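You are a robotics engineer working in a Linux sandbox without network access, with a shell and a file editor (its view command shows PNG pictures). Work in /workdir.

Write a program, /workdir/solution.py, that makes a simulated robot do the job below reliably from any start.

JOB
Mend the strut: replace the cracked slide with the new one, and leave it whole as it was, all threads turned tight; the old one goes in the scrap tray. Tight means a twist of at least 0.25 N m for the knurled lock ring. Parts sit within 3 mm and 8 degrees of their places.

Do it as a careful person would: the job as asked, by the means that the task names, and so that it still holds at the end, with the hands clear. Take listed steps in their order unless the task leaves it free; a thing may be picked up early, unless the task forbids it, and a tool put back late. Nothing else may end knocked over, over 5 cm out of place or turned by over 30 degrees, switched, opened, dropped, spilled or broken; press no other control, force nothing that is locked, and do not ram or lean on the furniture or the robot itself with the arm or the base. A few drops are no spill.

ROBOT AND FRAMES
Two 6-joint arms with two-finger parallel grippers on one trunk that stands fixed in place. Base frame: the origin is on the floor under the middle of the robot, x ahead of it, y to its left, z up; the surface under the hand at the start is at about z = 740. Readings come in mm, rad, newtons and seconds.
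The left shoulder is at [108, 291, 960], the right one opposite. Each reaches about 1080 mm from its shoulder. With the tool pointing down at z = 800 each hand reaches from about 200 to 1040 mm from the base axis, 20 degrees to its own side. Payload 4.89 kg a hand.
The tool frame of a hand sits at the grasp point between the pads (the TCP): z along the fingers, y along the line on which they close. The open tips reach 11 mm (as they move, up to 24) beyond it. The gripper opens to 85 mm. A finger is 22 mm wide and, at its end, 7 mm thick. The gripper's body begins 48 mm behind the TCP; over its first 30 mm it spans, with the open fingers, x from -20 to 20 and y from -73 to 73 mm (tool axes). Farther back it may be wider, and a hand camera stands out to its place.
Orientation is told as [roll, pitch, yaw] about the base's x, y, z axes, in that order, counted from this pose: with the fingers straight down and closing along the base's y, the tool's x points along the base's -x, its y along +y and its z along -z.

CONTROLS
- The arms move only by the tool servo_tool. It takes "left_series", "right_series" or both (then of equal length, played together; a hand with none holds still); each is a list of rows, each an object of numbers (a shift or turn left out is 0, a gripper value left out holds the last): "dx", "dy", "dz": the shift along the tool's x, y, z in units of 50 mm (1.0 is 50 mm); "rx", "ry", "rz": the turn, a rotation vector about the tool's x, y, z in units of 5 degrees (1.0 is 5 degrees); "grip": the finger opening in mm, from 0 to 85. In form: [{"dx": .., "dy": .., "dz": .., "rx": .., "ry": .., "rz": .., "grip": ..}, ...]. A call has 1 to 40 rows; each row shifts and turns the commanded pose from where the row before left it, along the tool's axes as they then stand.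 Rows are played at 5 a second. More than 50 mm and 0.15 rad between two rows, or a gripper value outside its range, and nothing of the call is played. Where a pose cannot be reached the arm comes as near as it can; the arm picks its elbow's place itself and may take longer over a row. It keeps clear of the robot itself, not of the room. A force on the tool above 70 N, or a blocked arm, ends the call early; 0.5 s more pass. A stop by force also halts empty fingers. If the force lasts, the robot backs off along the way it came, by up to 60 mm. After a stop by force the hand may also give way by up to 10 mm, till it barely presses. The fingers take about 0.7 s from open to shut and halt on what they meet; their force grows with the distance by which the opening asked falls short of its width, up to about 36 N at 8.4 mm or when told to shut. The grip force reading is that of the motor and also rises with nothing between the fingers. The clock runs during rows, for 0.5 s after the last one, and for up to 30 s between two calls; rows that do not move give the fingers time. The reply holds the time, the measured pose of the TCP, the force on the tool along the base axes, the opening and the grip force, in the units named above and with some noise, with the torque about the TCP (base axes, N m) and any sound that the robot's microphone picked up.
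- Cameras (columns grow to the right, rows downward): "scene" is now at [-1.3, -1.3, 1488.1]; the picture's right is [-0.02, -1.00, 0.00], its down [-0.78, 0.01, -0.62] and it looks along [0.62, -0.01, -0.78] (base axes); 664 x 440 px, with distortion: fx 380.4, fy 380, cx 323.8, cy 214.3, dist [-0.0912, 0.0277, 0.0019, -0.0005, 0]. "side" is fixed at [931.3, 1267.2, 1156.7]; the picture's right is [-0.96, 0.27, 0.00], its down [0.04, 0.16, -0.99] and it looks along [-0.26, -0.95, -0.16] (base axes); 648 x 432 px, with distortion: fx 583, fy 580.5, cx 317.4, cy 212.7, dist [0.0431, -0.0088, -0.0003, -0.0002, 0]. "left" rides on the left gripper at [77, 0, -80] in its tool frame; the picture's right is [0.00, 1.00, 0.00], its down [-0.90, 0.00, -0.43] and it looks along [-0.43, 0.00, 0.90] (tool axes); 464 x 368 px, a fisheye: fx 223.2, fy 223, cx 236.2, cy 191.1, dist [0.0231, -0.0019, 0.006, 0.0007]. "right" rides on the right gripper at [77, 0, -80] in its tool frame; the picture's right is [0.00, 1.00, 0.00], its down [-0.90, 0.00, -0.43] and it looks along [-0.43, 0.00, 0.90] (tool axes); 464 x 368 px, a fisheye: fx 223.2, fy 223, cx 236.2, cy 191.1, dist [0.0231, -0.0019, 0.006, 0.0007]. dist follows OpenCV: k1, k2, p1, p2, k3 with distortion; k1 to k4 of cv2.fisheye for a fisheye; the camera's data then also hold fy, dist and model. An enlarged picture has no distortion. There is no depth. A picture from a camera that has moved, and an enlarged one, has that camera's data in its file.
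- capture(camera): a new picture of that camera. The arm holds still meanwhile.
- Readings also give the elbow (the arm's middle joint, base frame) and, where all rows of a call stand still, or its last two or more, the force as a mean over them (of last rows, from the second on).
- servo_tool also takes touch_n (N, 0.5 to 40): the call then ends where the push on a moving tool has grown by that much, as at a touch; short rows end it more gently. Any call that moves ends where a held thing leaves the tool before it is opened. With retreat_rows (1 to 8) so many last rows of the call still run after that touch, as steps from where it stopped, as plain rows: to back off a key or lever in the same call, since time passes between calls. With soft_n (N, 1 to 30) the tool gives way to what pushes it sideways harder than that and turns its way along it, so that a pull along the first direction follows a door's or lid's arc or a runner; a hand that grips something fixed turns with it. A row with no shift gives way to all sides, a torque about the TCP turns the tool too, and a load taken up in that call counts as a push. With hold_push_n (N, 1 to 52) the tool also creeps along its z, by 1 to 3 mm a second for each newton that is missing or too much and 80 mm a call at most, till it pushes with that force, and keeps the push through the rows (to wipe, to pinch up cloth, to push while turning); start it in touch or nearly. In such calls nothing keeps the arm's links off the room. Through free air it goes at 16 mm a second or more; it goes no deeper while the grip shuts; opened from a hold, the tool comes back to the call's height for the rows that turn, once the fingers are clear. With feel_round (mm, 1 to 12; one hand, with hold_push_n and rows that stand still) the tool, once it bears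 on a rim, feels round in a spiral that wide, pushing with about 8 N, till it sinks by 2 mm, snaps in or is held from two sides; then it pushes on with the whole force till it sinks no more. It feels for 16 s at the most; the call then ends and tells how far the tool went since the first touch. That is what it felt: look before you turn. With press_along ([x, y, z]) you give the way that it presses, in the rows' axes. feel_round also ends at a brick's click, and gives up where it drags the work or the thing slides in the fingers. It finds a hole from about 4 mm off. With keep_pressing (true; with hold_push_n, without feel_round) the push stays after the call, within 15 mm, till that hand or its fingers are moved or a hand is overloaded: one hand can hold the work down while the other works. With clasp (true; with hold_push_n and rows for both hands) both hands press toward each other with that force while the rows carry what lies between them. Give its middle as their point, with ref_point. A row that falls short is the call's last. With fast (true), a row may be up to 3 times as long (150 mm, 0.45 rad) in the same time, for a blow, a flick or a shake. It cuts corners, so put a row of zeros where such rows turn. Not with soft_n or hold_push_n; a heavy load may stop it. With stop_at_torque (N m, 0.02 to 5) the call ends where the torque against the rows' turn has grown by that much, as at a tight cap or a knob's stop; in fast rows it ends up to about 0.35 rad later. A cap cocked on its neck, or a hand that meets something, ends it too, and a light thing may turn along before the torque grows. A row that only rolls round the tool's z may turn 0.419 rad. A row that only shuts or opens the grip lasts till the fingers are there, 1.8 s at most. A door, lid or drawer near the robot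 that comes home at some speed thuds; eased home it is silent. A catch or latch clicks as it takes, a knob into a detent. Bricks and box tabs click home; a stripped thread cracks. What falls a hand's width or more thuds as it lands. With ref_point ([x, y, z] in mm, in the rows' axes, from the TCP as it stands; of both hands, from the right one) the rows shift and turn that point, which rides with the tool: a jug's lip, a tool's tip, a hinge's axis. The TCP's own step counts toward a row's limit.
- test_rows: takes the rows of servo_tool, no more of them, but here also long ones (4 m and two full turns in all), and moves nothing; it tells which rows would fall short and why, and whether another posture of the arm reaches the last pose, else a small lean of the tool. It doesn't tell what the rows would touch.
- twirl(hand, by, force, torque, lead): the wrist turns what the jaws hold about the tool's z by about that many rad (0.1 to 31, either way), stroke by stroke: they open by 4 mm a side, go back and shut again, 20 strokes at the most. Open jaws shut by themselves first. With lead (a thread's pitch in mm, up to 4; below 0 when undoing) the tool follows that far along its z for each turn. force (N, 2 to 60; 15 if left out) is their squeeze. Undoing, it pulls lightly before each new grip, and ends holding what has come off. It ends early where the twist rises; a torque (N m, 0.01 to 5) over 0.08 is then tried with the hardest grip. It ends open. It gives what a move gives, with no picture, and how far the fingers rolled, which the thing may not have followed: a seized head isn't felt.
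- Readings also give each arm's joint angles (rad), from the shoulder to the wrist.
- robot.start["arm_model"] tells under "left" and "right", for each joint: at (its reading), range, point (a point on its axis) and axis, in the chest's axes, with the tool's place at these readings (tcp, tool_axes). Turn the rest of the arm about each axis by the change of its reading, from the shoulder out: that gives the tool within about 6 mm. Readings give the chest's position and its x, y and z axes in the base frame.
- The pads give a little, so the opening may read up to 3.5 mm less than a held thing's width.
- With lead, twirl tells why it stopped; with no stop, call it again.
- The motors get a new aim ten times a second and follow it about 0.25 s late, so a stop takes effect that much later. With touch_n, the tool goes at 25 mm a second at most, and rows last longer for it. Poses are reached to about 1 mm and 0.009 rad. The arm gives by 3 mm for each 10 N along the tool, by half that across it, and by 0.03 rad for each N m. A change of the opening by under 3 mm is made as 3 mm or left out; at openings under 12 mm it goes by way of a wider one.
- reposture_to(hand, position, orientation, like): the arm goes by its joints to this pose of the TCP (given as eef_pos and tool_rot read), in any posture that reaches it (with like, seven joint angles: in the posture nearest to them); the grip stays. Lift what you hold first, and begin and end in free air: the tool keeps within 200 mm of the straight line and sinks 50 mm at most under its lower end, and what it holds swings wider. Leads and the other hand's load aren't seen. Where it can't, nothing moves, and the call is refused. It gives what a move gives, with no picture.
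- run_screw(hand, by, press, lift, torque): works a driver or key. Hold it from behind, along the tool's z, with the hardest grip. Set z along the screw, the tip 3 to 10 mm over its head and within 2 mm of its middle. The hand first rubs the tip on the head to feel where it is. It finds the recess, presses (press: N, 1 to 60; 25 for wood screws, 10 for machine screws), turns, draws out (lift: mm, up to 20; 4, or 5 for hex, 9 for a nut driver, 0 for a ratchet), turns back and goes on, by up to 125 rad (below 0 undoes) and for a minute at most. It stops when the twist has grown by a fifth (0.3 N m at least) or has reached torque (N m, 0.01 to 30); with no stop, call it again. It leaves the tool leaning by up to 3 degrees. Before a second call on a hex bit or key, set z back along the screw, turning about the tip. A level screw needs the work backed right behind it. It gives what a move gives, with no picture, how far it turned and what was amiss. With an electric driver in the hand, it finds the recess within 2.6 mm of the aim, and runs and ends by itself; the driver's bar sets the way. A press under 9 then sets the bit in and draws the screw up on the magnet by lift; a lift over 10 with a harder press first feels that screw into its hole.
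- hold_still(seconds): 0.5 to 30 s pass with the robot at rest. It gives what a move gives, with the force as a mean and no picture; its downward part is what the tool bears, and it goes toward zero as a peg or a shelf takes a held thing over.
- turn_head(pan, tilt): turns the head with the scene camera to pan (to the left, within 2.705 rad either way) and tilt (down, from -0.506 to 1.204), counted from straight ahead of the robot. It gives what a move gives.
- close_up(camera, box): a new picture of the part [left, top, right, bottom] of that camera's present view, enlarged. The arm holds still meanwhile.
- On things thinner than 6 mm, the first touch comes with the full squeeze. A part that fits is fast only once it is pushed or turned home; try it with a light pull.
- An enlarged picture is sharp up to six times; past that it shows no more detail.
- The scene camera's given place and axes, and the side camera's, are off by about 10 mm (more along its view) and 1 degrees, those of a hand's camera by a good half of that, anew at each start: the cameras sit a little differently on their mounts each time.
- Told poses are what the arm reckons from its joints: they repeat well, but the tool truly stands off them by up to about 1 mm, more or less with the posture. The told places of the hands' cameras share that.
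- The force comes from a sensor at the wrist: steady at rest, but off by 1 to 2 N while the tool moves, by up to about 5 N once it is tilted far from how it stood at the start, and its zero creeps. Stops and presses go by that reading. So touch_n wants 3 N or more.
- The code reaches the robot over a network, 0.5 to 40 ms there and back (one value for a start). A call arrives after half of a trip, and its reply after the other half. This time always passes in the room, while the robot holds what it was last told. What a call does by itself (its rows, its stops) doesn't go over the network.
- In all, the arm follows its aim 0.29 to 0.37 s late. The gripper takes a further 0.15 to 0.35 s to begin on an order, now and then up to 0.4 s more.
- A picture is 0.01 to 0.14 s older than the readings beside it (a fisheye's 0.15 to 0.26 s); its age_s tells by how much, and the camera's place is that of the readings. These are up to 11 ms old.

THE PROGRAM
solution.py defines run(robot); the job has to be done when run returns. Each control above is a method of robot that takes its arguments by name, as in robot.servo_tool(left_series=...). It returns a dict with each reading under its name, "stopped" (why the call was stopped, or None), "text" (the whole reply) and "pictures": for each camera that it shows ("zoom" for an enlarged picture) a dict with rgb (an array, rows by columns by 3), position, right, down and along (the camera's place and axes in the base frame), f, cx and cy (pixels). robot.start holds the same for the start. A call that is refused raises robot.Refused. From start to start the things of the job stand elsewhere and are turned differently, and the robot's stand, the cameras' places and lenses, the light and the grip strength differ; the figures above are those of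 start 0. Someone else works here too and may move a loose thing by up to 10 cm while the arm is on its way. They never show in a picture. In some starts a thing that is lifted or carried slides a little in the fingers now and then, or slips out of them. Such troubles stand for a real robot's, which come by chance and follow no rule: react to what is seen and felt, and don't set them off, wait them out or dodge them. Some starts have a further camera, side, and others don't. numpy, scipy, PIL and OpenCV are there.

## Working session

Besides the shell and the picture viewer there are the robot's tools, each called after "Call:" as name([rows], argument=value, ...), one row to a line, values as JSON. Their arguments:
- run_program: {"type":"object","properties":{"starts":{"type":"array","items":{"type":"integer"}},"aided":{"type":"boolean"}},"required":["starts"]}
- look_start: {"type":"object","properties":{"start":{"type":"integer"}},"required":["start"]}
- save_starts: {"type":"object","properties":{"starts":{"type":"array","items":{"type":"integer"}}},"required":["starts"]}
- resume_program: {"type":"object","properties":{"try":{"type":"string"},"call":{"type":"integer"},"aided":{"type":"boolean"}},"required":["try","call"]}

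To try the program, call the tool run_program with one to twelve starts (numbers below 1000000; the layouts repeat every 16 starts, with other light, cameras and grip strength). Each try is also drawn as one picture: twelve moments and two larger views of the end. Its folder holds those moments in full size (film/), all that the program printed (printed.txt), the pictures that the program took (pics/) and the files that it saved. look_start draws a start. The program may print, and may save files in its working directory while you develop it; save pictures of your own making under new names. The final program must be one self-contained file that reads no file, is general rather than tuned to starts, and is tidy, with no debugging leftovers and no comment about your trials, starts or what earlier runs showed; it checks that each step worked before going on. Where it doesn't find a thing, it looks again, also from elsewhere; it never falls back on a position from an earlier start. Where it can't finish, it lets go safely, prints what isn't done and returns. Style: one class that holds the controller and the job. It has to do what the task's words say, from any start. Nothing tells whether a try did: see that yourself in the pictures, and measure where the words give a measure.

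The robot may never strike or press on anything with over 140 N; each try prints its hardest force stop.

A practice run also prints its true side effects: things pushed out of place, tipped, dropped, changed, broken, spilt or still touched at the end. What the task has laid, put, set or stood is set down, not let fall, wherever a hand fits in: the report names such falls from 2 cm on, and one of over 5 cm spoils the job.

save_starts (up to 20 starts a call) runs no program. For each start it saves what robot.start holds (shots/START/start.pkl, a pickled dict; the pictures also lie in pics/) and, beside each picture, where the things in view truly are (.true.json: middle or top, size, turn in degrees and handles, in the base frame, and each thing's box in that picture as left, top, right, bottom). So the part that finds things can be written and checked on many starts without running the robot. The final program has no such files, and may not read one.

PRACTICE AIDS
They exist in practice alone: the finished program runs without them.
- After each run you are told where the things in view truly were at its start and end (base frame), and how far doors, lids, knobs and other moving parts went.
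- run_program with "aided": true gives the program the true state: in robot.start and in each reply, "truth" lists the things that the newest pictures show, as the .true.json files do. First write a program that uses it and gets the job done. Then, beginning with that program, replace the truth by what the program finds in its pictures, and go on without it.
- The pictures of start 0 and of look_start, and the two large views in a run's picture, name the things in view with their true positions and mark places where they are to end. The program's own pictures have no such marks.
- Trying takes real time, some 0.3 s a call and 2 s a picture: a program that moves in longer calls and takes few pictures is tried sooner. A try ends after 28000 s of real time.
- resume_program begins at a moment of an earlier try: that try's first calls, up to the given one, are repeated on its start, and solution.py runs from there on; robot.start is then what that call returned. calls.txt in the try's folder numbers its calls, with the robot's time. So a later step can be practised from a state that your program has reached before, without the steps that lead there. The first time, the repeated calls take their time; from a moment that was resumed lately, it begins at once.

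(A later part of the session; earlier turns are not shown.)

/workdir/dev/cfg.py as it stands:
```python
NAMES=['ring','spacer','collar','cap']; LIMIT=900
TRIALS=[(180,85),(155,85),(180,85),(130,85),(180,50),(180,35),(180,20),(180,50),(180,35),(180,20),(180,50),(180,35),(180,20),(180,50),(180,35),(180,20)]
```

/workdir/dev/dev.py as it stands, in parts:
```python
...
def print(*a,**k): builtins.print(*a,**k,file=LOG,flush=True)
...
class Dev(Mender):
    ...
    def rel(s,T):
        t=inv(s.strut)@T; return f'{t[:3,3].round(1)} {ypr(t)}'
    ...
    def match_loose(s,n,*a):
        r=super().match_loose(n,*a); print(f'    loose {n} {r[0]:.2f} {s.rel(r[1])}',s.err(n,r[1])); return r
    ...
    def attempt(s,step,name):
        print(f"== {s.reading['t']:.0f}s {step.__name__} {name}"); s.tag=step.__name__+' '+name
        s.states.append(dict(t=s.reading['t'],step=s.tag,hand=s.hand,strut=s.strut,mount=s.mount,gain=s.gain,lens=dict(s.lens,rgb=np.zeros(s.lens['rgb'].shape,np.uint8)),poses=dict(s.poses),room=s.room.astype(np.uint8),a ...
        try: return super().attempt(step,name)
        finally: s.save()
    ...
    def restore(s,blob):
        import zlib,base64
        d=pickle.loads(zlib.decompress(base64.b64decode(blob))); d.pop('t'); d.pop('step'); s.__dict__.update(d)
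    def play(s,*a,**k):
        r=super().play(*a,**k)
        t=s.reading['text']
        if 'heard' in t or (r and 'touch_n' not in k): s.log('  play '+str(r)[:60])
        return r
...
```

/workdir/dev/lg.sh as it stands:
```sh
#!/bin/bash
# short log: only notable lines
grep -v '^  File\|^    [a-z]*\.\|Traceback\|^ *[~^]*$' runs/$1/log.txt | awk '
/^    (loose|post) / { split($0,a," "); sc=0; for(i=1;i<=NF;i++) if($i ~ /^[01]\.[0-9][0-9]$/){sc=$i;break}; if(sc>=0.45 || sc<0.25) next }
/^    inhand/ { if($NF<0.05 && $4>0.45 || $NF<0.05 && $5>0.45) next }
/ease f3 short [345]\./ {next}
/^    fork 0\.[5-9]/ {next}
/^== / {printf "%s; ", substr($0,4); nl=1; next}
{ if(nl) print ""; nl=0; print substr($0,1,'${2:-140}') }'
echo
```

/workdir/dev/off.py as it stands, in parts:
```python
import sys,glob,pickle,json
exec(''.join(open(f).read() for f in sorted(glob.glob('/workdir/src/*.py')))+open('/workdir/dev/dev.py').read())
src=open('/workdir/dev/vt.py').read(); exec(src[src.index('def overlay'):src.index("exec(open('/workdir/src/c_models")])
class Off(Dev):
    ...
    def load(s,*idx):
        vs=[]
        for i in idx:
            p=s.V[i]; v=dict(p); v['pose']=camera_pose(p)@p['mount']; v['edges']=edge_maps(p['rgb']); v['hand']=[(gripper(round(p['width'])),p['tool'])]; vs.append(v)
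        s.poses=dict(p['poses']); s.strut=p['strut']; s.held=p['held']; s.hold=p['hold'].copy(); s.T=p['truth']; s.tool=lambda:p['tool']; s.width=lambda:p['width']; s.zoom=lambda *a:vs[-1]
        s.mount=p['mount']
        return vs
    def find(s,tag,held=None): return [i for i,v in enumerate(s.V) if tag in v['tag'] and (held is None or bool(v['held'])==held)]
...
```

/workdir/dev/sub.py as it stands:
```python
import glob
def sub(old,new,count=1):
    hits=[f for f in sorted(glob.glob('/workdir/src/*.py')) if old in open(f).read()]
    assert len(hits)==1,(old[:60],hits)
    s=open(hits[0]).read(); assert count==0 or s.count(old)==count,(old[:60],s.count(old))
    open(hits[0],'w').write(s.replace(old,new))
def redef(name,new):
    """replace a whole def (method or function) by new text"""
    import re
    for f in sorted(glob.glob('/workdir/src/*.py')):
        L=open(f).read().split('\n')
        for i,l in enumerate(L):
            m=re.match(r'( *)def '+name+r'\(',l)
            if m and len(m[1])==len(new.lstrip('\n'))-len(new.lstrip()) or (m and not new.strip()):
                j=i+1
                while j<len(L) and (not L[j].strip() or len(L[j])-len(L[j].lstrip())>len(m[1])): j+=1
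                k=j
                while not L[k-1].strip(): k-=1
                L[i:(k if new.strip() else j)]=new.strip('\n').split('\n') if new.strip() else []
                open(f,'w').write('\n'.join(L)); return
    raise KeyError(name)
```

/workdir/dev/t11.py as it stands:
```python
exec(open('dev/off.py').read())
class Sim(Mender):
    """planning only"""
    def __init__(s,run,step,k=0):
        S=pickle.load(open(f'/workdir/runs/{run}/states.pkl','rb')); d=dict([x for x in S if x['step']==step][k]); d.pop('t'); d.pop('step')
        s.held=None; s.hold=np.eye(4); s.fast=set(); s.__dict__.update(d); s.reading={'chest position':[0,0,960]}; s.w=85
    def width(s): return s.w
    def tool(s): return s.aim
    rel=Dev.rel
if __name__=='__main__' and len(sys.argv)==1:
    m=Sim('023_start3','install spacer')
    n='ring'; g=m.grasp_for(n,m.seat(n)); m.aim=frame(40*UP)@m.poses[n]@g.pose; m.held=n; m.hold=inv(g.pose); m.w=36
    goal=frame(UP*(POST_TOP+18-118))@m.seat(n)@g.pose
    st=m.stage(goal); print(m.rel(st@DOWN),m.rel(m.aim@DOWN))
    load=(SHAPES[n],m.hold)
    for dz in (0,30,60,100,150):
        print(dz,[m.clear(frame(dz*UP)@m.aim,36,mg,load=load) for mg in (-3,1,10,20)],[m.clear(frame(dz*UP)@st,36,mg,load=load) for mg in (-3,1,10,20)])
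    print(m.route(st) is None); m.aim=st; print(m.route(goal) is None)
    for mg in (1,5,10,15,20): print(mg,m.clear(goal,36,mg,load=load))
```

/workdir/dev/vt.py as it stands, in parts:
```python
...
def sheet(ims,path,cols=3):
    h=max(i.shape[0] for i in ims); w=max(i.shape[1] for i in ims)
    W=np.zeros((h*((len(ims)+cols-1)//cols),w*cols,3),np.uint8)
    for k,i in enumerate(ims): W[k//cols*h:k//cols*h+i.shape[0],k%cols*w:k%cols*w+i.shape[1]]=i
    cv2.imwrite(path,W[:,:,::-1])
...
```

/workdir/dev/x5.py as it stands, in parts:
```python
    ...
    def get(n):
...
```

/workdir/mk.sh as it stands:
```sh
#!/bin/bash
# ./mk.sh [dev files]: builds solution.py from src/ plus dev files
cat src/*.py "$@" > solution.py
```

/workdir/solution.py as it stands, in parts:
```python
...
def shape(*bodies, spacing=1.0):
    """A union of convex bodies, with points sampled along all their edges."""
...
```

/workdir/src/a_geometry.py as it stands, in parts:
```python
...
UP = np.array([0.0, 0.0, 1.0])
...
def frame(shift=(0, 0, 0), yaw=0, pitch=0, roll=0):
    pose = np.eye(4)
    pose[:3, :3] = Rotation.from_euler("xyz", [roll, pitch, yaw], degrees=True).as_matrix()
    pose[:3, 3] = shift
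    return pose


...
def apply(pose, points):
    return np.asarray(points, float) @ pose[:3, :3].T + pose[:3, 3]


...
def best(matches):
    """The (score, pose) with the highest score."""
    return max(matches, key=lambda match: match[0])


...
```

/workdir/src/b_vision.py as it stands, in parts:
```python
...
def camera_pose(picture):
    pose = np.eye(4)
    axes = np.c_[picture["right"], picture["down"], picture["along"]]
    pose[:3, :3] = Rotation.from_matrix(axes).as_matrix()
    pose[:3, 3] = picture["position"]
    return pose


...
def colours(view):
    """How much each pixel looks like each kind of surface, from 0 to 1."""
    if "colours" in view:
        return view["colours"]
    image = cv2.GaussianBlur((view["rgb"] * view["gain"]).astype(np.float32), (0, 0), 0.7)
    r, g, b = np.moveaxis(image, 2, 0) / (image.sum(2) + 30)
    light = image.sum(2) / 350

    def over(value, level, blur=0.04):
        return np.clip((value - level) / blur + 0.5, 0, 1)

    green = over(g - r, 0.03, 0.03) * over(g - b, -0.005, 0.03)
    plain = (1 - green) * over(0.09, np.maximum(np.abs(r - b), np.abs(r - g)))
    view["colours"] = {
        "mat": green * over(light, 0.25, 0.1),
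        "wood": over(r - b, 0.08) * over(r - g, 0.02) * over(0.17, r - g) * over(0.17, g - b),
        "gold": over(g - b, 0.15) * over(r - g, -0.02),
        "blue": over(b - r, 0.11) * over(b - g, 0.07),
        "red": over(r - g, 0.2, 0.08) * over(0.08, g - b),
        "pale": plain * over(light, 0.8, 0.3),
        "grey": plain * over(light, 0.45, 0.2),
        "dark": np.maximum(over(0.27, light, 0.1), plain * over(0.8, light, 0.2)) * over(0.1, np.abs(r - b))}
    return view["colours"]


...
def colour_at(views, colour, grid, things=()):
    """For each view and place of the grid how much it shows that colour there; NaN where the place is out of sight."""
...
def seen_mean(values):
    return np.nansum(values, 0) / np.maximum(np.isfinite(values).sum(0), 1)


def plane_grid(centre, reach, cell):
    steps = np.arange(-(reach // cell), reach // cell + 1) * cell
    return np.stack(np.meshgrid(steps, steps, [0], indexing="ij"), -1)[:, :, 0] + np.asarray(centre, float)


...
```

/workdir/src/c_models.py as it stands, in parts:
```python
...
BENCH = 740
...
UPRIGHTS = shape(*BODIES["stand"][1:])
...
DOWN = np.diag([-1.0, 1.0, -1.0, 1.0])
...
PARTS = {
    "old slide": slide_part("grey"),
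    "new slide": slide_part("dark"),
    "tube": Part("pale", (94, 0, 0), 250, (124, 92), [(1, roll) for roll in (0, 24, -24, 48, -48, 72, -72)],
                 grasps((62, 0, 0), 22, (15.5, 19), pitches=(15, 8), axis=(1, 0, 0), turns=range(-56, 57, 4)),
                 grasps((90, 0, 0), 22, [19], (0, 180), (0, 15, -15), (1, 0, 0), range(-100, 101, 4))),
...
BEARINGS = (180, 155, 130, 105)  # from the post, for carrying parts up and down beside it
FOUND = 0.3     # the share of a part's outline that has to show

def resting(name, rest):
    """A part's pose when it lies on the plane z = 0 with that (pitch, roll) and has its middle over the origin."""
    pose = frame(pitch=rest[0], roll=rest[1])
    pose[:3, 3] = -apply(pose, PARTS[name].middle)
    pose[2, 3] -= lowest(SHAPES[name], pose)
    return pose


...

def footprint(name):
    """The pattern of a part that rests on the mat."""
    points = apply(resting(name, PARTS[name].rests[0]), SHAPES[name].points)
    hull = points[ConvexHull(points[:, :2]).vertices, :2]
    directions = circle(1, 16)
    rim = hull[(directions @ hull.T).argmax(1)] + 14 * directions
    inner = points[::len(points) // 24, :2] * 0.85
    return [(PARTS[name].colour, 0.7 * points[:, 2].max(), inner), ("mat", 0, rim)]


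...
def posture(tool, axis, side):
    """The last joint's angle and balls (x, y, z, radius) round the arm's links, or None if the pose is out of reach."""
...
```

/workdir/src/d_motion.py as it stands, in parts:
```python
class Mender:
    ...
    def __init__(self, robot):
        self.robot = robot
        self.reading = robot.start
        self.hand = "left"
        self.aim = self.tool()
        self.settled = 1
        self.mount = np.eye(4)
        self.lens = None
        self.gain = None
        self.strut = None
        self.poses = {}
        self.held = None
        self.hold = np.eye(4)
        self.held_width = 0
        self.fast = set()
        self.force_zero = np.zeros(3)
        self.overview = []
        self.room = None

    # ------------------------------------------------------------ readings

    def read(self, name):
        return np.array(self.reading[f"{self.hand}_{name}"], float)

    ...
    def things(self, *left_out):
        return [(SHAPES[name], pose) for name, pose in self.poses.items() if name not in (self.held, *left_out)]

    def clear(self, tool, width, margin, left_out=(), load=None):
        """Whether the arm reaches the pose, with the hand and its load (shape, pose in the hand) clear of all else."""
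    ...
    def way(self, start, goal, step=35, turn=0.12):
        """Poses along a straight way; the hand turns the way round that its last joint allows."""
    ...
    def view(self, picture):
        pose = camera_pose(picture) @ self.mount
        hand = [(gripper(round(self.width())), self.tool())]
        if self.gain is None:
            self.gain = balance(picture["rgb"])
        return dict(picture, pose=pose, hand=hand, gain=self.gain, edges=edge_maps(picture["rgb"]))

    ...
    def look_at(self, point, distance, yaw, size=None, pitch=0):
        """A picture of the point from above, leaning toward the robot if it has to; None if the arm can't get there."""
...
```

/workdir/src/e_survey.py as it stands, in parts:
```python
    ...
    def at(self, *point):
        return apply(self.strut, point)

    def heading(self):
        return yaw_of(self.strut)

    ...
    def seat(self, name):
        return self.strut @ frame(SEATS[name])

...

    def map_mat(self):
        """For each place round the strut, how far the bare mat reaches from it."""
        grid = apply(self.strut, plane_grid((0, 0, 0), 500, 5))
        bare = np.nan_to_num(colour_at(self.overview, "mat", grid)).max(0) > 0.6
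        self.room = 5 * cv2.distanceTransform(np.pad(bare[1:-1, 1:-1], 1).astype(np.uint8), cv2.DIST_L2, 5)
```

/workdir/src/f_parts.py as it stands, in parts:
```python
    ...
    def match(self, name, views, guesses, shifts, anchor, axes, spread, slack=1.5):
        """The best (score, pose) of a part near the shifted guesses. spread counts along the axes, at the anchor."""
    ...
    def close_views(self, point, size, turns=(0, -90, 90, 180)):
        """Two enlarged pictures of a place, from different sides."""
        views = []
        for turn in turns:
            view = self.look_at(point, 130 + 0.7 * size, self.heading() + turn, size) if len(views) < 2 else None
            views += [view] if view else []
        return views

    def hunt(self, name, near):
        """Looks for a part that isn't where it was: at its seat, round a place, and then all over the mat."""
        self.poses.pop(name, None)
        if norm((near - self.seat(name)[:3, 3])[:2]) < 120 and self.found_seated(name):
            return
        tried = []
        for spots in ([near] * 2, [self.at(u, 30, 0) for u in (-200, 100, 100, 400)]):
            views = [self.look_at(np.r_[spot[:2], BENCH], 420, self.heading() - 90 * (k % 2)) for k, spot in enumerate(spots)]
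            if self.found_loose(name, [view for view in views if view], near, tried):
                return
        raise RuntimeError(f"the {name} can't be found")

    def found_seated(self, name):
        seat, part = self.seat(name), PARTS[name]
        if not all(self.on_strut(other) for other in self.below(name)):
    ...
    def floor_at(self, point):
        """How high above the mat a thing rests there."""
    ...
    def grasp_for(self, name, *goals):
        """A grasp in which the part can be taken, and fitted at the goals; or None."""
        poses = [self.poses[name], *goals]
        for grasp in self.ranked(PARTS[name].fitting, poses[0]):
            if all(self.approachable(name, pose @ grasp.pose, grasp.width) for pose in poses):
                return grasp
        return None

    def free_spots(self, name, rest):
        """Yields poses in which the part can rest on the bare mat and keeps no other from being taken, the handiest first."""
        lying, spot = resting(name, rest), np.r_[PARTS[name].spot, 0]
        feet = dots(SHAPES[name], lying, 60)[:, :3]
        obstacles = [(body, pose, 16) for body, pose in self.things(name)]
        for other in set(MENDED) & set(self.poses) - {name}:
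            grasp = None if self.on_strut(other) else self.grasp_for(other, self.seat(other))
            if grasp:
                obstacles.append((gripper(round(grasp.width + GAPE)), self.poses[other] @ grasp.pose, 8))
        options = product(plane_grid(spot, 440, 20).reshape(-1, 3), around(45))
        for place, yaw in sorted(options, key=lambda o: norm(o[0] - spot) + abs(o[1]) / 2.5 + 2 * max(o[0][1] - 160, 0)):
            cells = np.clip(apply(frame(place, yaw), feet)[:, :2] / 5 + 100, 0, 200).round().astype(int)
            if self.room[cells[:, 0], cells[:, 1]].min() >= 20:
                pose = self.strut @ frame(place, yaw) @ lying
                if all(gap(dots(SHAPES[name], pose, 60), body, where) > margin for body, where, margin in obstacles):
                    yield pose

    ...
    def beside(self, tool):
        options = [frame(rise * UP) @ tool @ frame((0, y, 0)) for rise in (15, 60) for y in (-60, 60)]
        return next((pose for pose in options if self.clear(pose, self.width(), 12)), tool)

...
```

View /workdir/view/a.png

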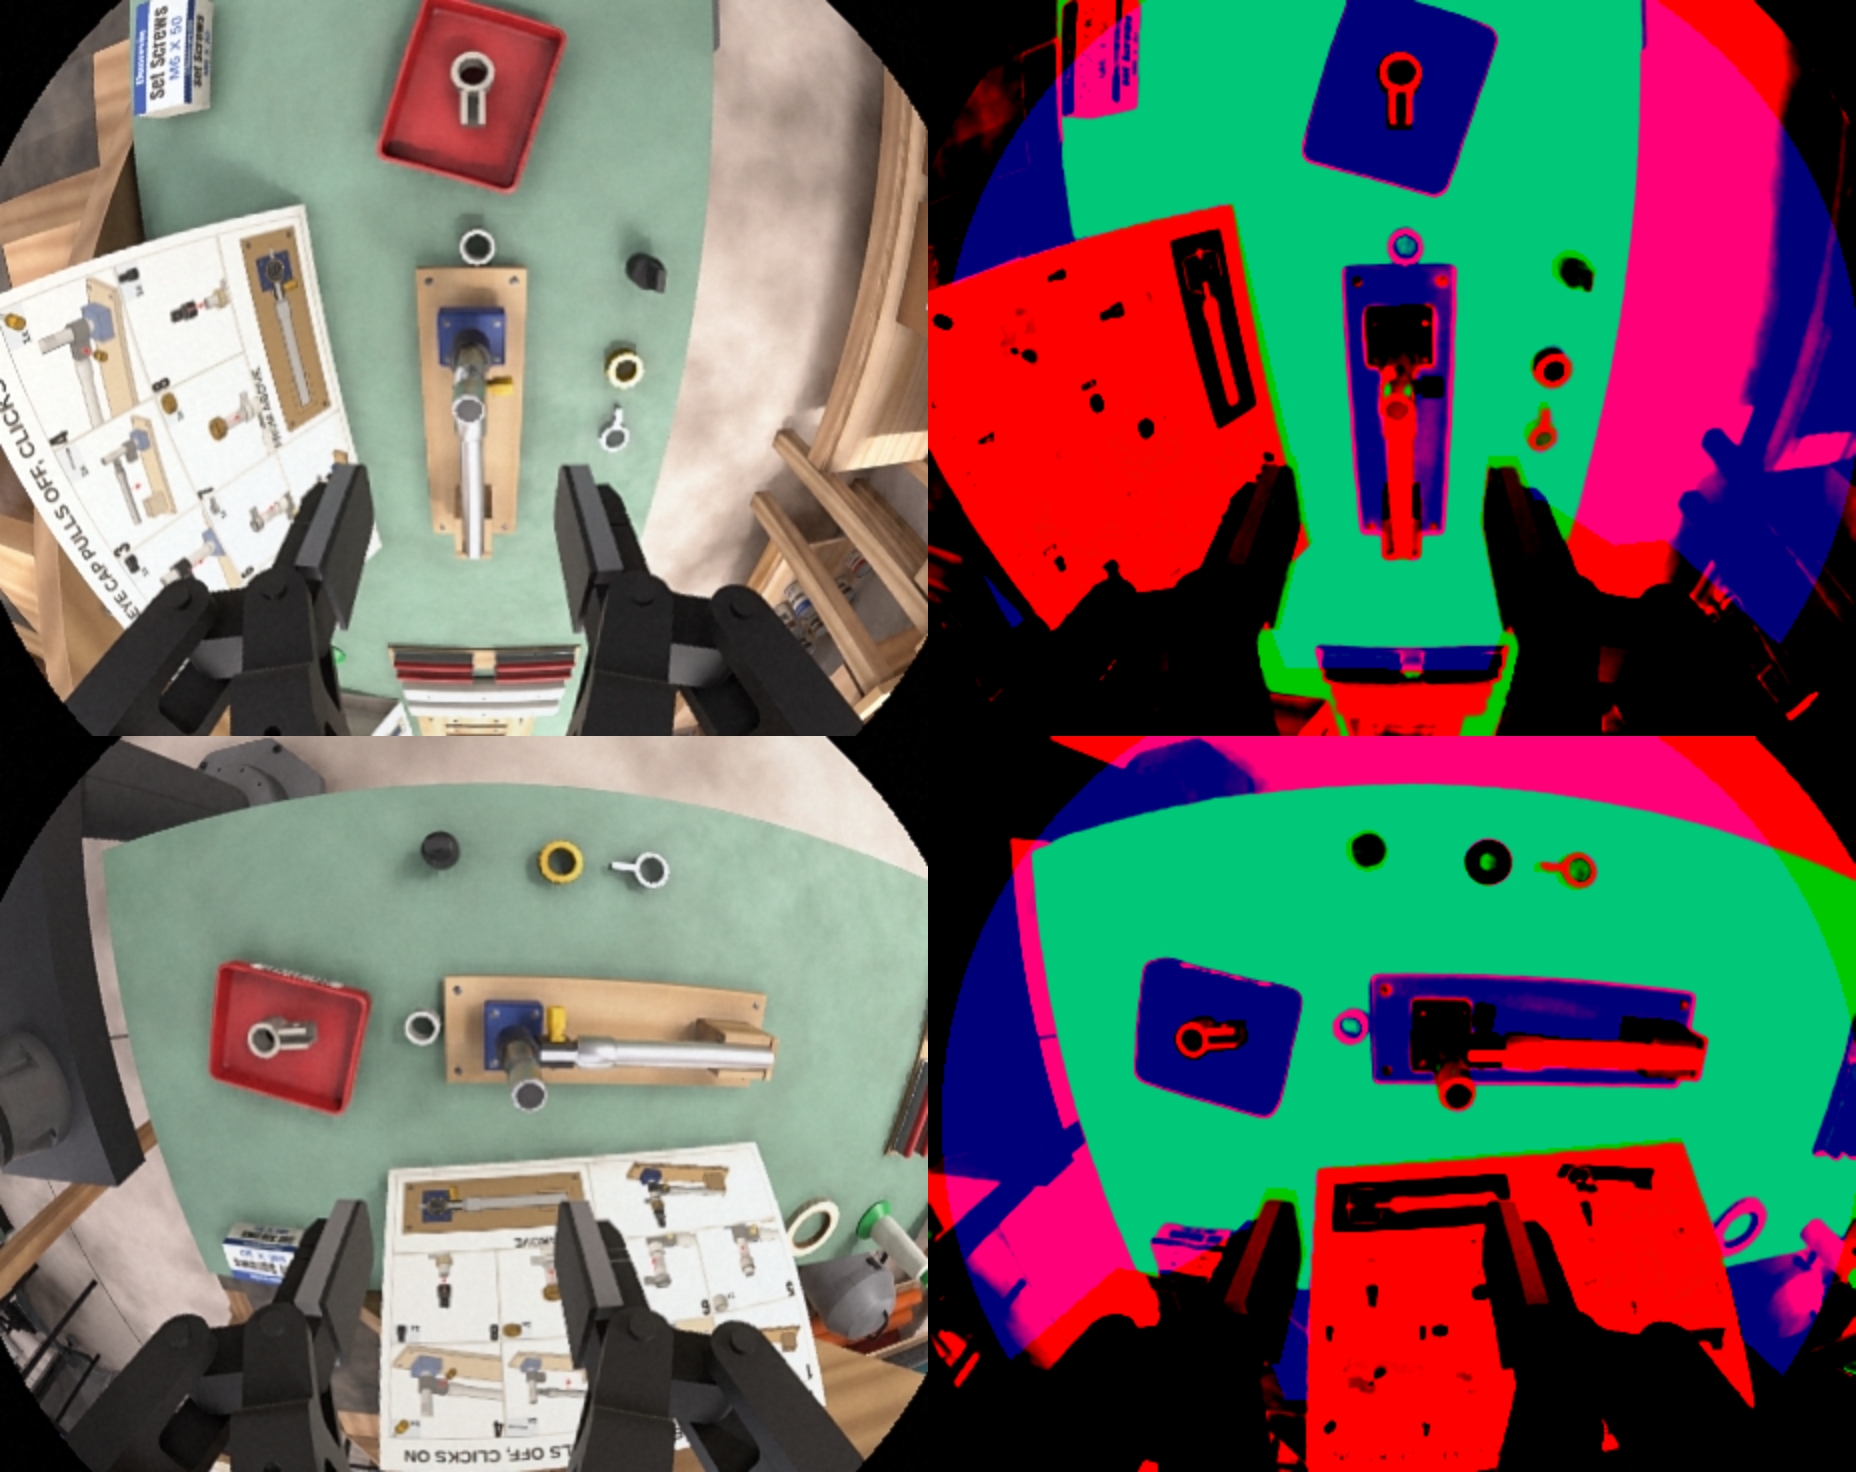

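```bash
cd /workdir; cat > /tmp/e.py <<'EOF'
import sys; sys.path.insert(0,'dev')
from sub import *
redef('footprint','')
sub('''    return view["colours"]


def spread_colour''','''    view["colours"]["ground"] = np.maximum.reduce([view["colours"][kind] for kind in ("mat", "wood", "red")])
    return view["colours"]


def spread_colour''')
sub('''FOUND = 0.3 ''','''CELL = 2.5      # of the map of the bench
MAP = 560       # how far it reaches from the post
SURE = 0.5      # the share of a part's outline that leaves no doubt
FOUND = 0.3 ''')
redef('map_mat','''
    def map_mat(self):
        """Maps the bench's top, and for each place on it how far the bare mat reaches from there."""
        grid = apply(self.strut, plane_grid((0, 0, 0), MAP, CELL))
        bare = np.nan_to_num(colour_at(self.overview, "mat", grid)).max(0) > 0.6
        bare = np.pad(bare[1:-1, 1:-1], 1).astype(np.uint8)
        self.room = CELL * cv2.distanceTransform(bare, cv2.DIST_L2, 5)
        rim = max(cv2.findContours(bare, cv2.RETR_EXTERNAL, cv2.CHAIN_APPROX_SIMPLE)[0], key=cv2.contourArea)
        self.bench = cv2.erode(cv2.fillConvexPoly(np.zeros_like(bare), cv2.convexHull(rim), 1), np.ones((9, 9)))
''')
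sub('''        self.room = None
''','''        self.room = None
        self.bench = None
''')
sub('''cells = np.clip(apply(frame(place, yaw), feet)[:, :2] / 5 + 100, 0, 200).round().astype(int)''','''cells = (np.clip(apply(frame(place, yaw), feet)[:, :2], -MAP, MAP) / CELL + MAP / CELL).round().astype(int)''')
redef('hunt','''
    def hunt(self, name, near):
        """Looks for a part that isn't where it was: on the strut, round a place, and then all over the mat."""
        self.poses.pop(name, None)
        if norm((near - self.seat(name)[:3, 3])[:2]) < 60 and self.found_seated(name):
            return
        tried = []
        for spots in ([near] * 2, [self.at(u, 30, 0) for u in (-200, -200, 100, 100, 400, 400)]):
            views = [self.look_at(np.r_[spot[:2], BENCH], 400, self.heading() - 90 * (k % 2)) for k, spot in enumerate(spots)]
            if self.found_loose(name, [view for view in views if view], near, tried):
                return
        if not self.found_seated(name):
            raise RuntimeError(f"the {name} can't be found")
''')
redef('found_loose','''
    def blobs(self, name, views, near):
        """Poses of the patches on the bench that no known thing accounts for and that may be the part, the likeliest first."""
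        part, grid = PARTS[name], apply(self.strut, plane_grid((0, 0, 10), MAP, CELL))
        known = [(UPRIGHTS, self.strut), *self.things("stand", "tray")]
        strange = (np.fmax.reduce(colour_at(views, "ground", grid, known)) < 0.5) * self.bench
        strange = cv2.morphologyEx(strange, cv2.MORPH_OPEN, np.ones((2, 2)))
        strange = cv2.morphologyEx(strange, cv2.MORPH_CLOSE, np.ones((7, 7)))
        colour, found = seen_mean(colour_at(views, part.colour, grid, known)), []
        for rim in cv2.findContours(strange, cv2.RETR_EXTERNAL, cv2.CHAIN_APPROX_NONE)[0]:
            (col, row), sides, angle = cv2.minAreaRect(rim)
            if CELL * min(sides) > 7 and 0.22 < CELL * max(sides) / part.size < 1.15:
                pose = frame(grid[round(row), round(col)] - 10 * UP, self.heading() - angle + 90 * (sides[0] > sides[1]))
                share = colour[cv2.fillPoly(np.zeros_like(strange), [rim], 1) > 0].mean()
                found.append((min(share, 0.4) - norm((pose[:3, 3] - near)[:2]) / 1000, pose))
        return [pose for _, pose in sorted(found, key=lambda item: -item[0])]

    def found_loose(self, name, views, near, tried):
        """Takes a close look at what may be the part in the views. Returns whether it is among them."""
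        matches = [(FOUND + 0.05, None)]
        for spot in self.blobs(name, views, near)[:4] if views else []:
            if best(matches)[0] < SURE and all(norm(spot[:3, 3] - other) > 25 for other in tried):
                tried.append(spot[:3, 3])
                matches.append(self.match_lying(name, self.close_views(spot[:3, 3] + 15 * UP, PARTS[name].size + 50), spot))
        _, pose = best(matches)
        if pose is not None:
            self.poses[name] = pose
        return pose is not None

    def match_lying(self, name, views, spot):
        """The best (score, pose) of a part that lies near the spot in any way."""
        part, spot = PARTS[name], frame(self.floor_at(spot[:3, 3]) * UP) @ spot
        yaws, reach = (np.arange(-8, 9, 2), 36) if name == "tube" else (np.arange(0, 180, 600 / part.size), 21)
        matches = [self.match_loose(name, views, spot @ frame(yaw=yaw) @ resting(name, rest), yaws, reach, 0.04)
                   for rest in part.rests[:1 if name == "tube" else None] for yaw in (0, 180)]
        return max(matches, key=lambda match: match[0] + 0.04 * match[1][2, 2])
''')
EOF
python3 /tmp/e.py; cat > dev/t12.py <<'EOF'
exec(open('dev/off.py').read())
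def setup(m):
    i=[k for k,v in enumerate(m.V) if v['tag']=='' and v.get('model')=='fisheye' and v['strut'] is not None][1:]
    vs=m.load(*i); last=[v for v in m.V if v['tag']][0]
    for v in vs: v['pose']=camera_pose(v)@last['mount']; v['gain']=last['gain']
    m.strut=last['strut']; m.poses={k:p for k,p in last['poses'].items() if k!='new slide'}; m.overview=vs; m.map_mat(); return vs,last
for k in (0,1,2,3,5,6):
    m=Off(f'023_start{k}'); vs,last=setup(m)
    print(k,m.rel(last['poses']['new slide']),[m.rel(p)[:-12] for p in m.blobs('new slide',vs,m.at(300,0,0))])
    if k==3: B=m.bench,m.room
m=Off('024_start3'); m.bench,m.room=B
for i in (9,31):
    vs=m.load(i,i+1); print([m.rel(p) for p in m.blobs('spacer',vs,m.at(0,0,0))])
    for n in ('ring','cap','collar','old slide'):
        P=m.poses.pop(n); print(n,m.rel(P),[m.rel(p)[:-12] for p in m.blobs(n,vs,m.at(0,0,0))]); m.poses[n]=P
EOF
python3 dev/t12.py
```

```text
0 [204.4 -83.7   1. ] [-172.2   -0.2    0.4] ['[195. -85.   0.] [', '[ 450. -265.    0.] [-90.  ']
1 [345.8   1.4  -0.6] [154.8  -0.3   0. ] ['[342.5   7.5   0. ] [-18.4 ']
2 [143.5 127.3  -0.7] [84.3  0.2  0.2] ['[150.  142.5   0. ] [-90.  ']
3 [431.6 -64.3  -1.2] [-171.4    0.1   -0.2] ['[422.5 -65.    0. ] [', '[ 450.  -262.5    0. ] [-90']
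5 [384.6  -6.    0.9] [-1.3  0.5  0.1] ['[397.5  -7.5   0. ] [-11.3 ']
6 [273.3 171.4   0.4] [-3.1  0.2 -0.1] ['[295. 175.   0.] [-0.']
['[-82.5  50.    0. ] [-68.2  -0.   -0. ]', '[260.  -42.5   0. ] [45.  0. -0.]']
ring [ 40.  152.    0.1] [ 0.  0. -0.] ['[ 42.5 155.    0. ] [', '[-82.5  50.    0. ] [-68.2 ', '[260.  -42.5   0. ] [']
cap [-62. 160.   0.] [ 0.  0. -0.] ['[-57.5 165.    0. ] [', '[-82.5  50.    0. ] [-68.2 ', '[260.  -42.5   0. ] [']
collar [120.  152.    0.1] [ 0.  0. -0.] ['[-82.5  50.    0. ] [-68.2 ', '[117.5 152.5   0. ] [24.', '[260.  -42.5   0. ] [']
old slide [-227.5    2.4    4.9] [-0.4  0.1  0.4] ['[-82.5  50.    0. ] [-68.2 ', '[-215.     2.5    0. ] [', '[260.  -42.5   0. ] [']
['[-75.    7.5   0. ] [-0.  0. -0.]', '[260.  -37.5   0. ] [-90.  -0.  -0.]']
ring [ 40.  152.    0.1] [ 0.  0. -0.] ['[ 40. 155.   0.] [', '[-75.    7.5   0. ] [', '[260.  -37.5   0. ] [-90']
cap [-62. 160.   0.] [ 0.  0. -0.] ['[-60. 165.   0.] [-90', '[-75.    7.5   0. ] [', '[260.  -37.5   0. ] [-90']
collar [120.  152.    0.1] [ 0.  0. -0.] ['[-75.    7.5   0. ] [', '[115. 155.   0.] [', '[260.  -37.5   0. ] [-90']
old slide [-227.5    2.4    4.9] [-0.4  0.1  0.4] ['[-75.    7.5   0. ] [', '[-217.5    5.     0. ] [', '[260.  -37.5   0. ] [-90']
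```

```bash
cd /workdir; python3 - <<'EOF'
s=open('/workdir/dev/dev.py').read()
s=s.replace("room=s.room.astype(np.uint8),","room=s.room.astype(np.uint8),bench=s.bench,")
s=s.replace("s.__dict__.update(d)","""s.__dict__.update(d)
        if s.room.shape[0]==201:
            r=np.zeros((449,449),np.uint8); r[24:425,24:425]=cv2.resize(s.room,(401,401)); s.room=r
            rim=max(cv2.findContours((r>0).astype(np.uint8),cv2.RETR_EXTERNAL,cv2.CHAIN_APPROX_SIMPLE)[0],key=cv2.contourArea)
            s.bench=cv2.erode(cv2.fillConvexPoly(np.zeros_like(r),cv2.convexHull(rim),1),np.ones((9,9)))""")
open('/workdir/dev/dev.py','w').write(s)
EOF
./mk.sh dev/dev.py dev/state.py dev/cfg.py dev/x5.py; python3 -c "exec(open('solution.py').read())"
```

```text
(no output)
```

Call:
resume_program(try="023_start3", call=267, aided=true)

```text
start 3: the program ran to its end; ended at 1311 s after 471 calls; force stops 0; side effects: leg ring was dropped, not set down; leg collar was dropped, not set down; picture: runs/025_start3/film.png
truly, at the start (base frame, mm): new slide middle [1048.0, -461.0, 755.0], turned 9.0 degrees; brace tube middle [754.0, -395.0, 808.0], turned -180.0 degrees; brace pin middle [660.0, -384.0, 808.0], turned -180.0 degrees; spacer sleeve middle [630.0, -395.0, 833.0], turned -180.0 degrees; strap collar middle [620.0, -395.0, 851.0], turned -180.0 degrees; knurled lock ring middle [630.0, -395.0, 866.0], turned -180.0 degrees; eye cap middle [630.0, -395.0, 907.0], turned -180.0 degrees; cracked slide middle [644.0, -395.0, 807.0], turned -180.0 degrees; scrap tray top [416.0, -394.0, 744.0], turned 163.0 degrees; set screw box middle [340.0, -670.0, 762.0], turned 177.0 degrees
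truly, at the end (base frame, mm): new slide middle [644.0, -396.0, 807.0], turned 178.0 degrees; brace tube middle [754.0, -395.0, 808.0], turned -179.0 degrees; brace pin middle [660.0, -386.0, 807.0], turned -179.0 degrees; spacer sleeve middle [415.0, -422.0, 758.0], turned -38.0 degrees; strap collar middle [535.0, -352.0, 747.0], turned -124.0 degrees; knurled lock ring middle [487.0, -436.0, 758.0], turned 35.0 degrees; eye cap middle [366.0, -409.0, 759.0], turned 60.0 degrees; cracked slide middle [408.0, -389.0, 759.0], turned 179.0 degrees; scrap tray top [401.0, -393.0, 744.0], turned 160.0 degrees; piping strip middle [1200.0, -294.0, 762.0], turned -180.0 degrees; piping strip middle [1200.0, -466.0, 762.0], turned -180.0 degrees; piping strip middle [1244.0, -294.0, 762.0], turned -180.0 degrees; piping strip middle [1244.0, -466.0, 762.0], turned -180.0 degrees; strut leaflet middle [722.0, -627.0, 873.0], turned -176.0 degrees
```

```bash
cd /workdir; dev/lg.sh 025_start3 120 | grep -v "thud" | head -80
```

```text
DROP 507 ring bearing 180 off 85 -> [-79.  -1.   7.] 0
  found [-80.1  -0.3  -0.1] [78.7 -1.2 -0.1] err [-1.1  0.2  0.6] 14 tilt 0
DROP 550 spacer bearing 155 off 85 -> [-13. 140.  13.] 90
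  found [ -4.2 146.9  13.6] [-55.4   0.1  89.9] err [0.  0.2 0.5] 180 tilt 90
DROP 597 collar bearing 180 off 85 -> [-51. -18.  20.] 9
  found [-49.1  -7.8  13. ] [74.5 -3.   5.4] err [-0.1 -0.6 -0.8] 0 tilt 9
DROP 645 cap bearing 130 off 85 -> [-53.  65.  26.] 0
  found [-54.5  65.1   0.2] [-179.7   -0.2   -0.1] err [-1.2 -0.4  0.9] -180 tilt 0
DROP 698 ring bearing 180 off 50 -> [-101.   58.    7.] 0
  found [-101.6   57.9    0.1] [-135.     0.9   -0. ] err [-0.5 -0.5  0.8] 64 tilt 0
    inhand spacer kept 0.17 [ 0.1  0.1  0.1 -0.  -0.3  0. ] slid 0.62 [-16.   -0.2  -6.4  -0.  -23.    0. ] d 0.45
738.2   ease f3 short 10.8: p [-96.6 142.7  33.2] [-79.8 -36.7  -0.4] F [-0.6 -0.8  1.9] Mz 0.11 w 29.1 
746.7   ease f3 short 10.6: p [-96.2 142.1  33. ] [-79.1 -37.1  -0.8] F [-1.3 -1.1  1.8] Mz 0.18 w 29.1 
  ! spacer the spacer has moved
756.2   RECOVER held None: p [-92.  120.6  94.8] [-0.2 -0.3  0.1] F [-0.6 -0.1 -0.1] Mz 0.0 w 43.2 
DROP 786 spacer bearing 180 off 35 -> [-205.  -27.   17.] 90
  found [-199.1  -18.5   17.8] [-39.2   0.7  90.1] err [-1.  -0.3  0.4] 180 tilt 90
    inhand collar kept 0.51 [ 0.2 -0.2 -0.   0.1 -0.1 -0.2] slid 0.56 [-0.4 -0.2  1.   0.3 -2.5 -0.4] d 0.05
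838.8   ease f3 short 6.0: p [110.3 156.9  29.5] [-90.4 -12.    0.4] F [-0.5 -0.4  0.5] Mz 0.02 w 52.5 
DROP 872 collar bearing 180 off 20 -> [-72.  16.  14.] 161
    loose collar 0.25 [-62.5  24.4  15.6] [-142.4  -20.   -93.4] err [21.5  8.3 -2.6] -3 tilt 161
  found [-80.3   9.2   1.9] [-142.1    3.6    4.2] err [-0.7 -0.7 -4.8] -3 tilt 161
  ! cap the cap has moved
914.3   RECOVER held None: p [-45.5  72.5 164.8] [-89.8   0.   -0. ] F [-0.3 -0.5 -0.2] Mz -0.01 w 44.8 
DROP 965 cap bearing 180 off 50 -> [-135.  115.   13.] 100
    loose cap 0.39 [-134.8  116.4   13.8] [139.9  -0.3  83.3] err [17.8 21.6  3.7] 170 tilt 100
    loose cap 0.30 [-148.6   92.    16.1] [139.   25.   90.3] err [ 4.5 -3.   2.7] 169 tilt 100
    loose cap 0.34 [-136.7  115.3   16. ] [136.7 -30.5  91. ] err [16.9 19.8  2.4] 167 tilt 100
    loose cap 0.44 [-118.1  135.5   13. ] [-39.2 -32.8  87.9] err [-0.3 -0.4  0.6] -9 tilt 100
    loose cap 0.36 [-134.8  116.4   13.9] [128.4  59.4  76.6] err [17.7 21.6  3.9] 158 tilt 100
    loose cap 0.36 [-136.5  115.3   15.8] [136.2 -59.6  91.3] err [17.  19.8  2.2] 166 tilt 100
    loose cap 0.36 [-136.4  115.3   15.7] [-176.1   89.5  136.2] err [17.  19.9  2.3] -151 tilt 100
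  found [-118.2  135.3   16.9] [-32.3  47.2 101.9] err [-0.6 -0.2 -0.1] -2 tilt 100
DROP 1018 ring bearing 180 off 35 -> [-118.  -39.    7.] 180
  found [-118.8  -39.1   -0.5] [-90.    0.3   0.2] err [-0.7 -0.5  0.2] 68 tilt 180
  ! spacer the spacer lies where the fingers can't take it
1033.2   RECOVER held None: p [-118.6  -60.9  150.9] [-90.    0.1   0. ] F [-0.3 -0.5 -1.2] Mz 0.0 w 57.6 
  ! spacer the spacer lies where the fingers can't take it
GIVEUP spacer
    loose collar 0.35 [-93.8  26.4   1.4] [-160.8    3.2    4.4] err [ 2.5 -6.2  2.7] -35 tilt 180
  ! collar the collar has moved
1047.9   RECOVER held None: p [-82.5   9.2  87. ] [ 8.  -5.2 -1.9] F [-0.8 -1.2  0. ] Mz 0.04 w 44.5 
    inhand collar kept 0.40 [ 1.3 -0.   0.5  0.  -0.   0. ] slid 0.47 [ 1.2 -0.   1.1  0.1 -3.4  0.1] d 0.08
DROP 1087 collar bearing 180 off 50 -> [-94.  42.   6.] 0
  found [-89.4  50.4  -0.9] [55.9  1.1 -0.1] err [-0.9 -0.3 -0. ] -0 tilt 0
  ! cap the cap has moved
1139.0   RECOVER held None: p [-61.7 160.2  86.2] [-0.1  0.   0.2] F [-0.7 -1.1 -0.4] Mz 0.0 w 44.5 
DROP 1169 cap bearing 180 off 35 -> [-260.  -15.   18.] 90
    loose cap 0.34 [-233.3    8.7    5.1] [95.5 -2.5 -0.1] err [26.9 22.4 13.7] -146 tilt 90
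    loose cap 0.37 [-259.4  -15.4   19.9] [61.2  0.  92.7] err [ 24.3 -13.5   0.3] -180 tilt 90
    loose cap 0.41 [-236.6  -27.8   18.2] [-118.     1.7   90.5] err [-0.3 -0.3 -0.4] 1 tilt 90
    loose cap 0.35 [-258.3  -15.7   17. ] [61.8 30.1 89.7] err [ 25.7 -13.6  -1.3] -179 tilt 90
    loose cap 0.44 [-236.4  -27.7   18. ] [-117.9   31.1   91. ] err [-0.1 -0.1 -0.8] 1 tilt 90
    loose cap 0.36 [-259.4  -15.4   19.9] [ 59.8 -29.9  92.9] err [ 24.3 -13.5   0.4] 179 tilt 90
    loose cap 0.41 [-258.2  -15.7   16.7] [62.3 60.5 89.9] err [ 25.8 -13.4  -1.7] -179 tilt 90
    loose cap 0.38 [-258.8  -15.7   18.4] [ 61.1 -59.5  90.2] err [ 25.  -13.8  -0. ] -180 tilt 90
    loose cap 0.37 [-258.5  -15.6   17.4] [-126.7   87.2 -100.9] err [ 26.  -12.5  -1.2] -8 tilt 90
  found [-236.7  -27.7   18.1] [-119.   -71.4   90.6] err [-0.3 -0.1 -0.4] -0 tilt 90
DROP 1223 ring bearing 180 off 20 -> [-142.  -42.   17.] 90
  ! hunt the ring can't be found
  ! cap the cap lies where the fingers can't take it
1285.0   RECOVER held None: p [334.8  47.6 309.1] [-89.7   0.9  11.9] F [-1.2 -0.7 -0.1] Mz 0.02 w 57.9 
  ! cap the cap lies where the fingers can't take it
GIVEUP cap
  ! collar there is no free way
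1293.5   RECOVER held None: p [334.8  47.6 309.2] [-90.2   0.9  11.9] F [-1.3 -0.8 -0.3] Mz 0.04 w 45.1 
  ! collar there is no free way
1298.2   RECOVER held None: p [334.8  47.6 309.2] [-90.2   0.9  11.9] F [-1.5 -0.9 -0.1] Mz 0.04 w 45.1 
  ! collar there is no free way
1302.8   RECOVER held None: p [334.8  47.6 309.2] [-90.2   0.9  11.9] F [-1.3 -0.7 -0.2] Mz 0.04 w 45.1 
  ! collar there is no free way
1307.4   RECOVER held None: p [334.8  47.6 309.2] [-90.2   0.9  11.9] F [-1.6 -0.7 -0.2] Mz 0.04 w 45.1 
GIVEUP collar
cpu 88.768293149 t 1310.8
```

```bash
cd /workdir; cat > dev/t13.py <<'EOF'
import sys; sys.argv.append('x')
exec(open('dev/t11.py').read())
m=Sim('023_start3','install spacer'); m.w=45
m.aim=m.strut@frame((334.8,47.6,309.2),-90.2,0.9,11.9)@DOWN
m.poses['collar']=m.strut@frame((-89.4,50.4,-0.9),55.9)
g=m.grasp_for('collar',m.seat('collar')); goal=m.beside(frame(60*UP)@m.poses['collar']@g.pose); print(m.rel(goal@DOWN))
print([ (m.posture(p) is not None, m.clear(p,45,-3)) for p in [m.aim]+m.way(m.aim,frame(200*UP)@goal,40)])
print(m.posture(m.aim))
EOF
python3 dev/t13.py | cut -c1-600 | head -5; cat > dev/t14.py <<'EOF'
exec(open('dev/off.py').read())
m=Off('025_start3'); idx=m.find('hunt ring'); idx=[i for i in idx if i>idx[-1]-22]; print(idx,[m.V[i].get('model','z')[0] for i in idx])
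ims=[m.V[i]['rgb'] for i in idx[:8]]
sheet(ims,'view/a.png',4)
EOF
python3 dev/t14.py; grep -A24 "DROP 1223" runs/025_start3/log.txt | cut -c1-100 | head -14
```

```text
[-63.2  -3.5  99.6] [25.9  0.   0. ]
[(False, False), (True, True), (True, True), (True, True), (True, True), (True, True), (True, True), (True, True), (True, True), (True, True), (True, True), (True, True), (True, True), (True, True), (True, True), (True, True), (True, True), (True, True)]
None
[116, 117, 118, 119, 120, 121, 122, 123, 124, 125, 126, 127, 128, 129] ['f', 'f', 'z', 'z', 'z', 'z', 'z', 'z', 'f', 'f', 'f', 'f', 'f', 'f']
DROP 1223 ring bearing 180 off 20 -> [-142.  -42.   17.] 90
    loose ring 0.06 [-214.7  -22.     3.1] [-76.    0.2   0.6] err [-72.7  19.6  -6.3] 69 tilt 90
    loose ring 0.06 [-214.7  -22.     3.1] [104.   -0.2  -0.6] err [-72.7  19.6  -6.3] -111 tilt 90
    loose ring 0.07 [-236.6  -38.2   22.1] [-14.8   0.   91.1] err [-96.6  -4.2   4.6] 130 tilt 90
    loose ring 0.06 [-240.7  -53.7   21.8] [165.2  -0.   88.9] err [-96.6  -4.2   4.6] -50 tilt 90
    loose ring 0.07 [-236.6    6.8    2.6] [63.4  0.2 -0.7] err [-94.6  48.6  -6.8] -152 tilt 90
    loose ring 0.08 [-236.6    6.8    2.6] [-116.6   -0.2    0.7] err [-94.6  48.6  -6.8] 28 tilt 90
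    loose ring 0.06 [-237.2    5.6   22.4] [-166.1   -0.1   92. ] err [-97.   55.    4.8] -21 tilt 9
    loose ring 0.06 [-237.8    2.    22.3] [-104.4   -0.    92.6] err [-103.4   45.7    4.6] 41 tilt
    loose ring 0.02 [243.1 -31.2  12.7] [-90.   -0.   -0.3] err [385.2  10.5   3.4] 55 tilt 90
    loose ring 0.03 [242.9 -31.9  13.8] [90.   0.6 -0.1] err [385.    9.9   4.4] -125 tilt 90
    loose ring 0.03 [233.8 -14.1  30.4] [79.2  0.1 91.3] err [383.7  26.   12.9] -136 tilt 90
    loose ring 0.03 [249.5 -17.1  30. ] [-100.8   -0.1   88.7] err [383.7  26.   12.9] 44 tilt 90
  ! hunt the ring can't be found
```

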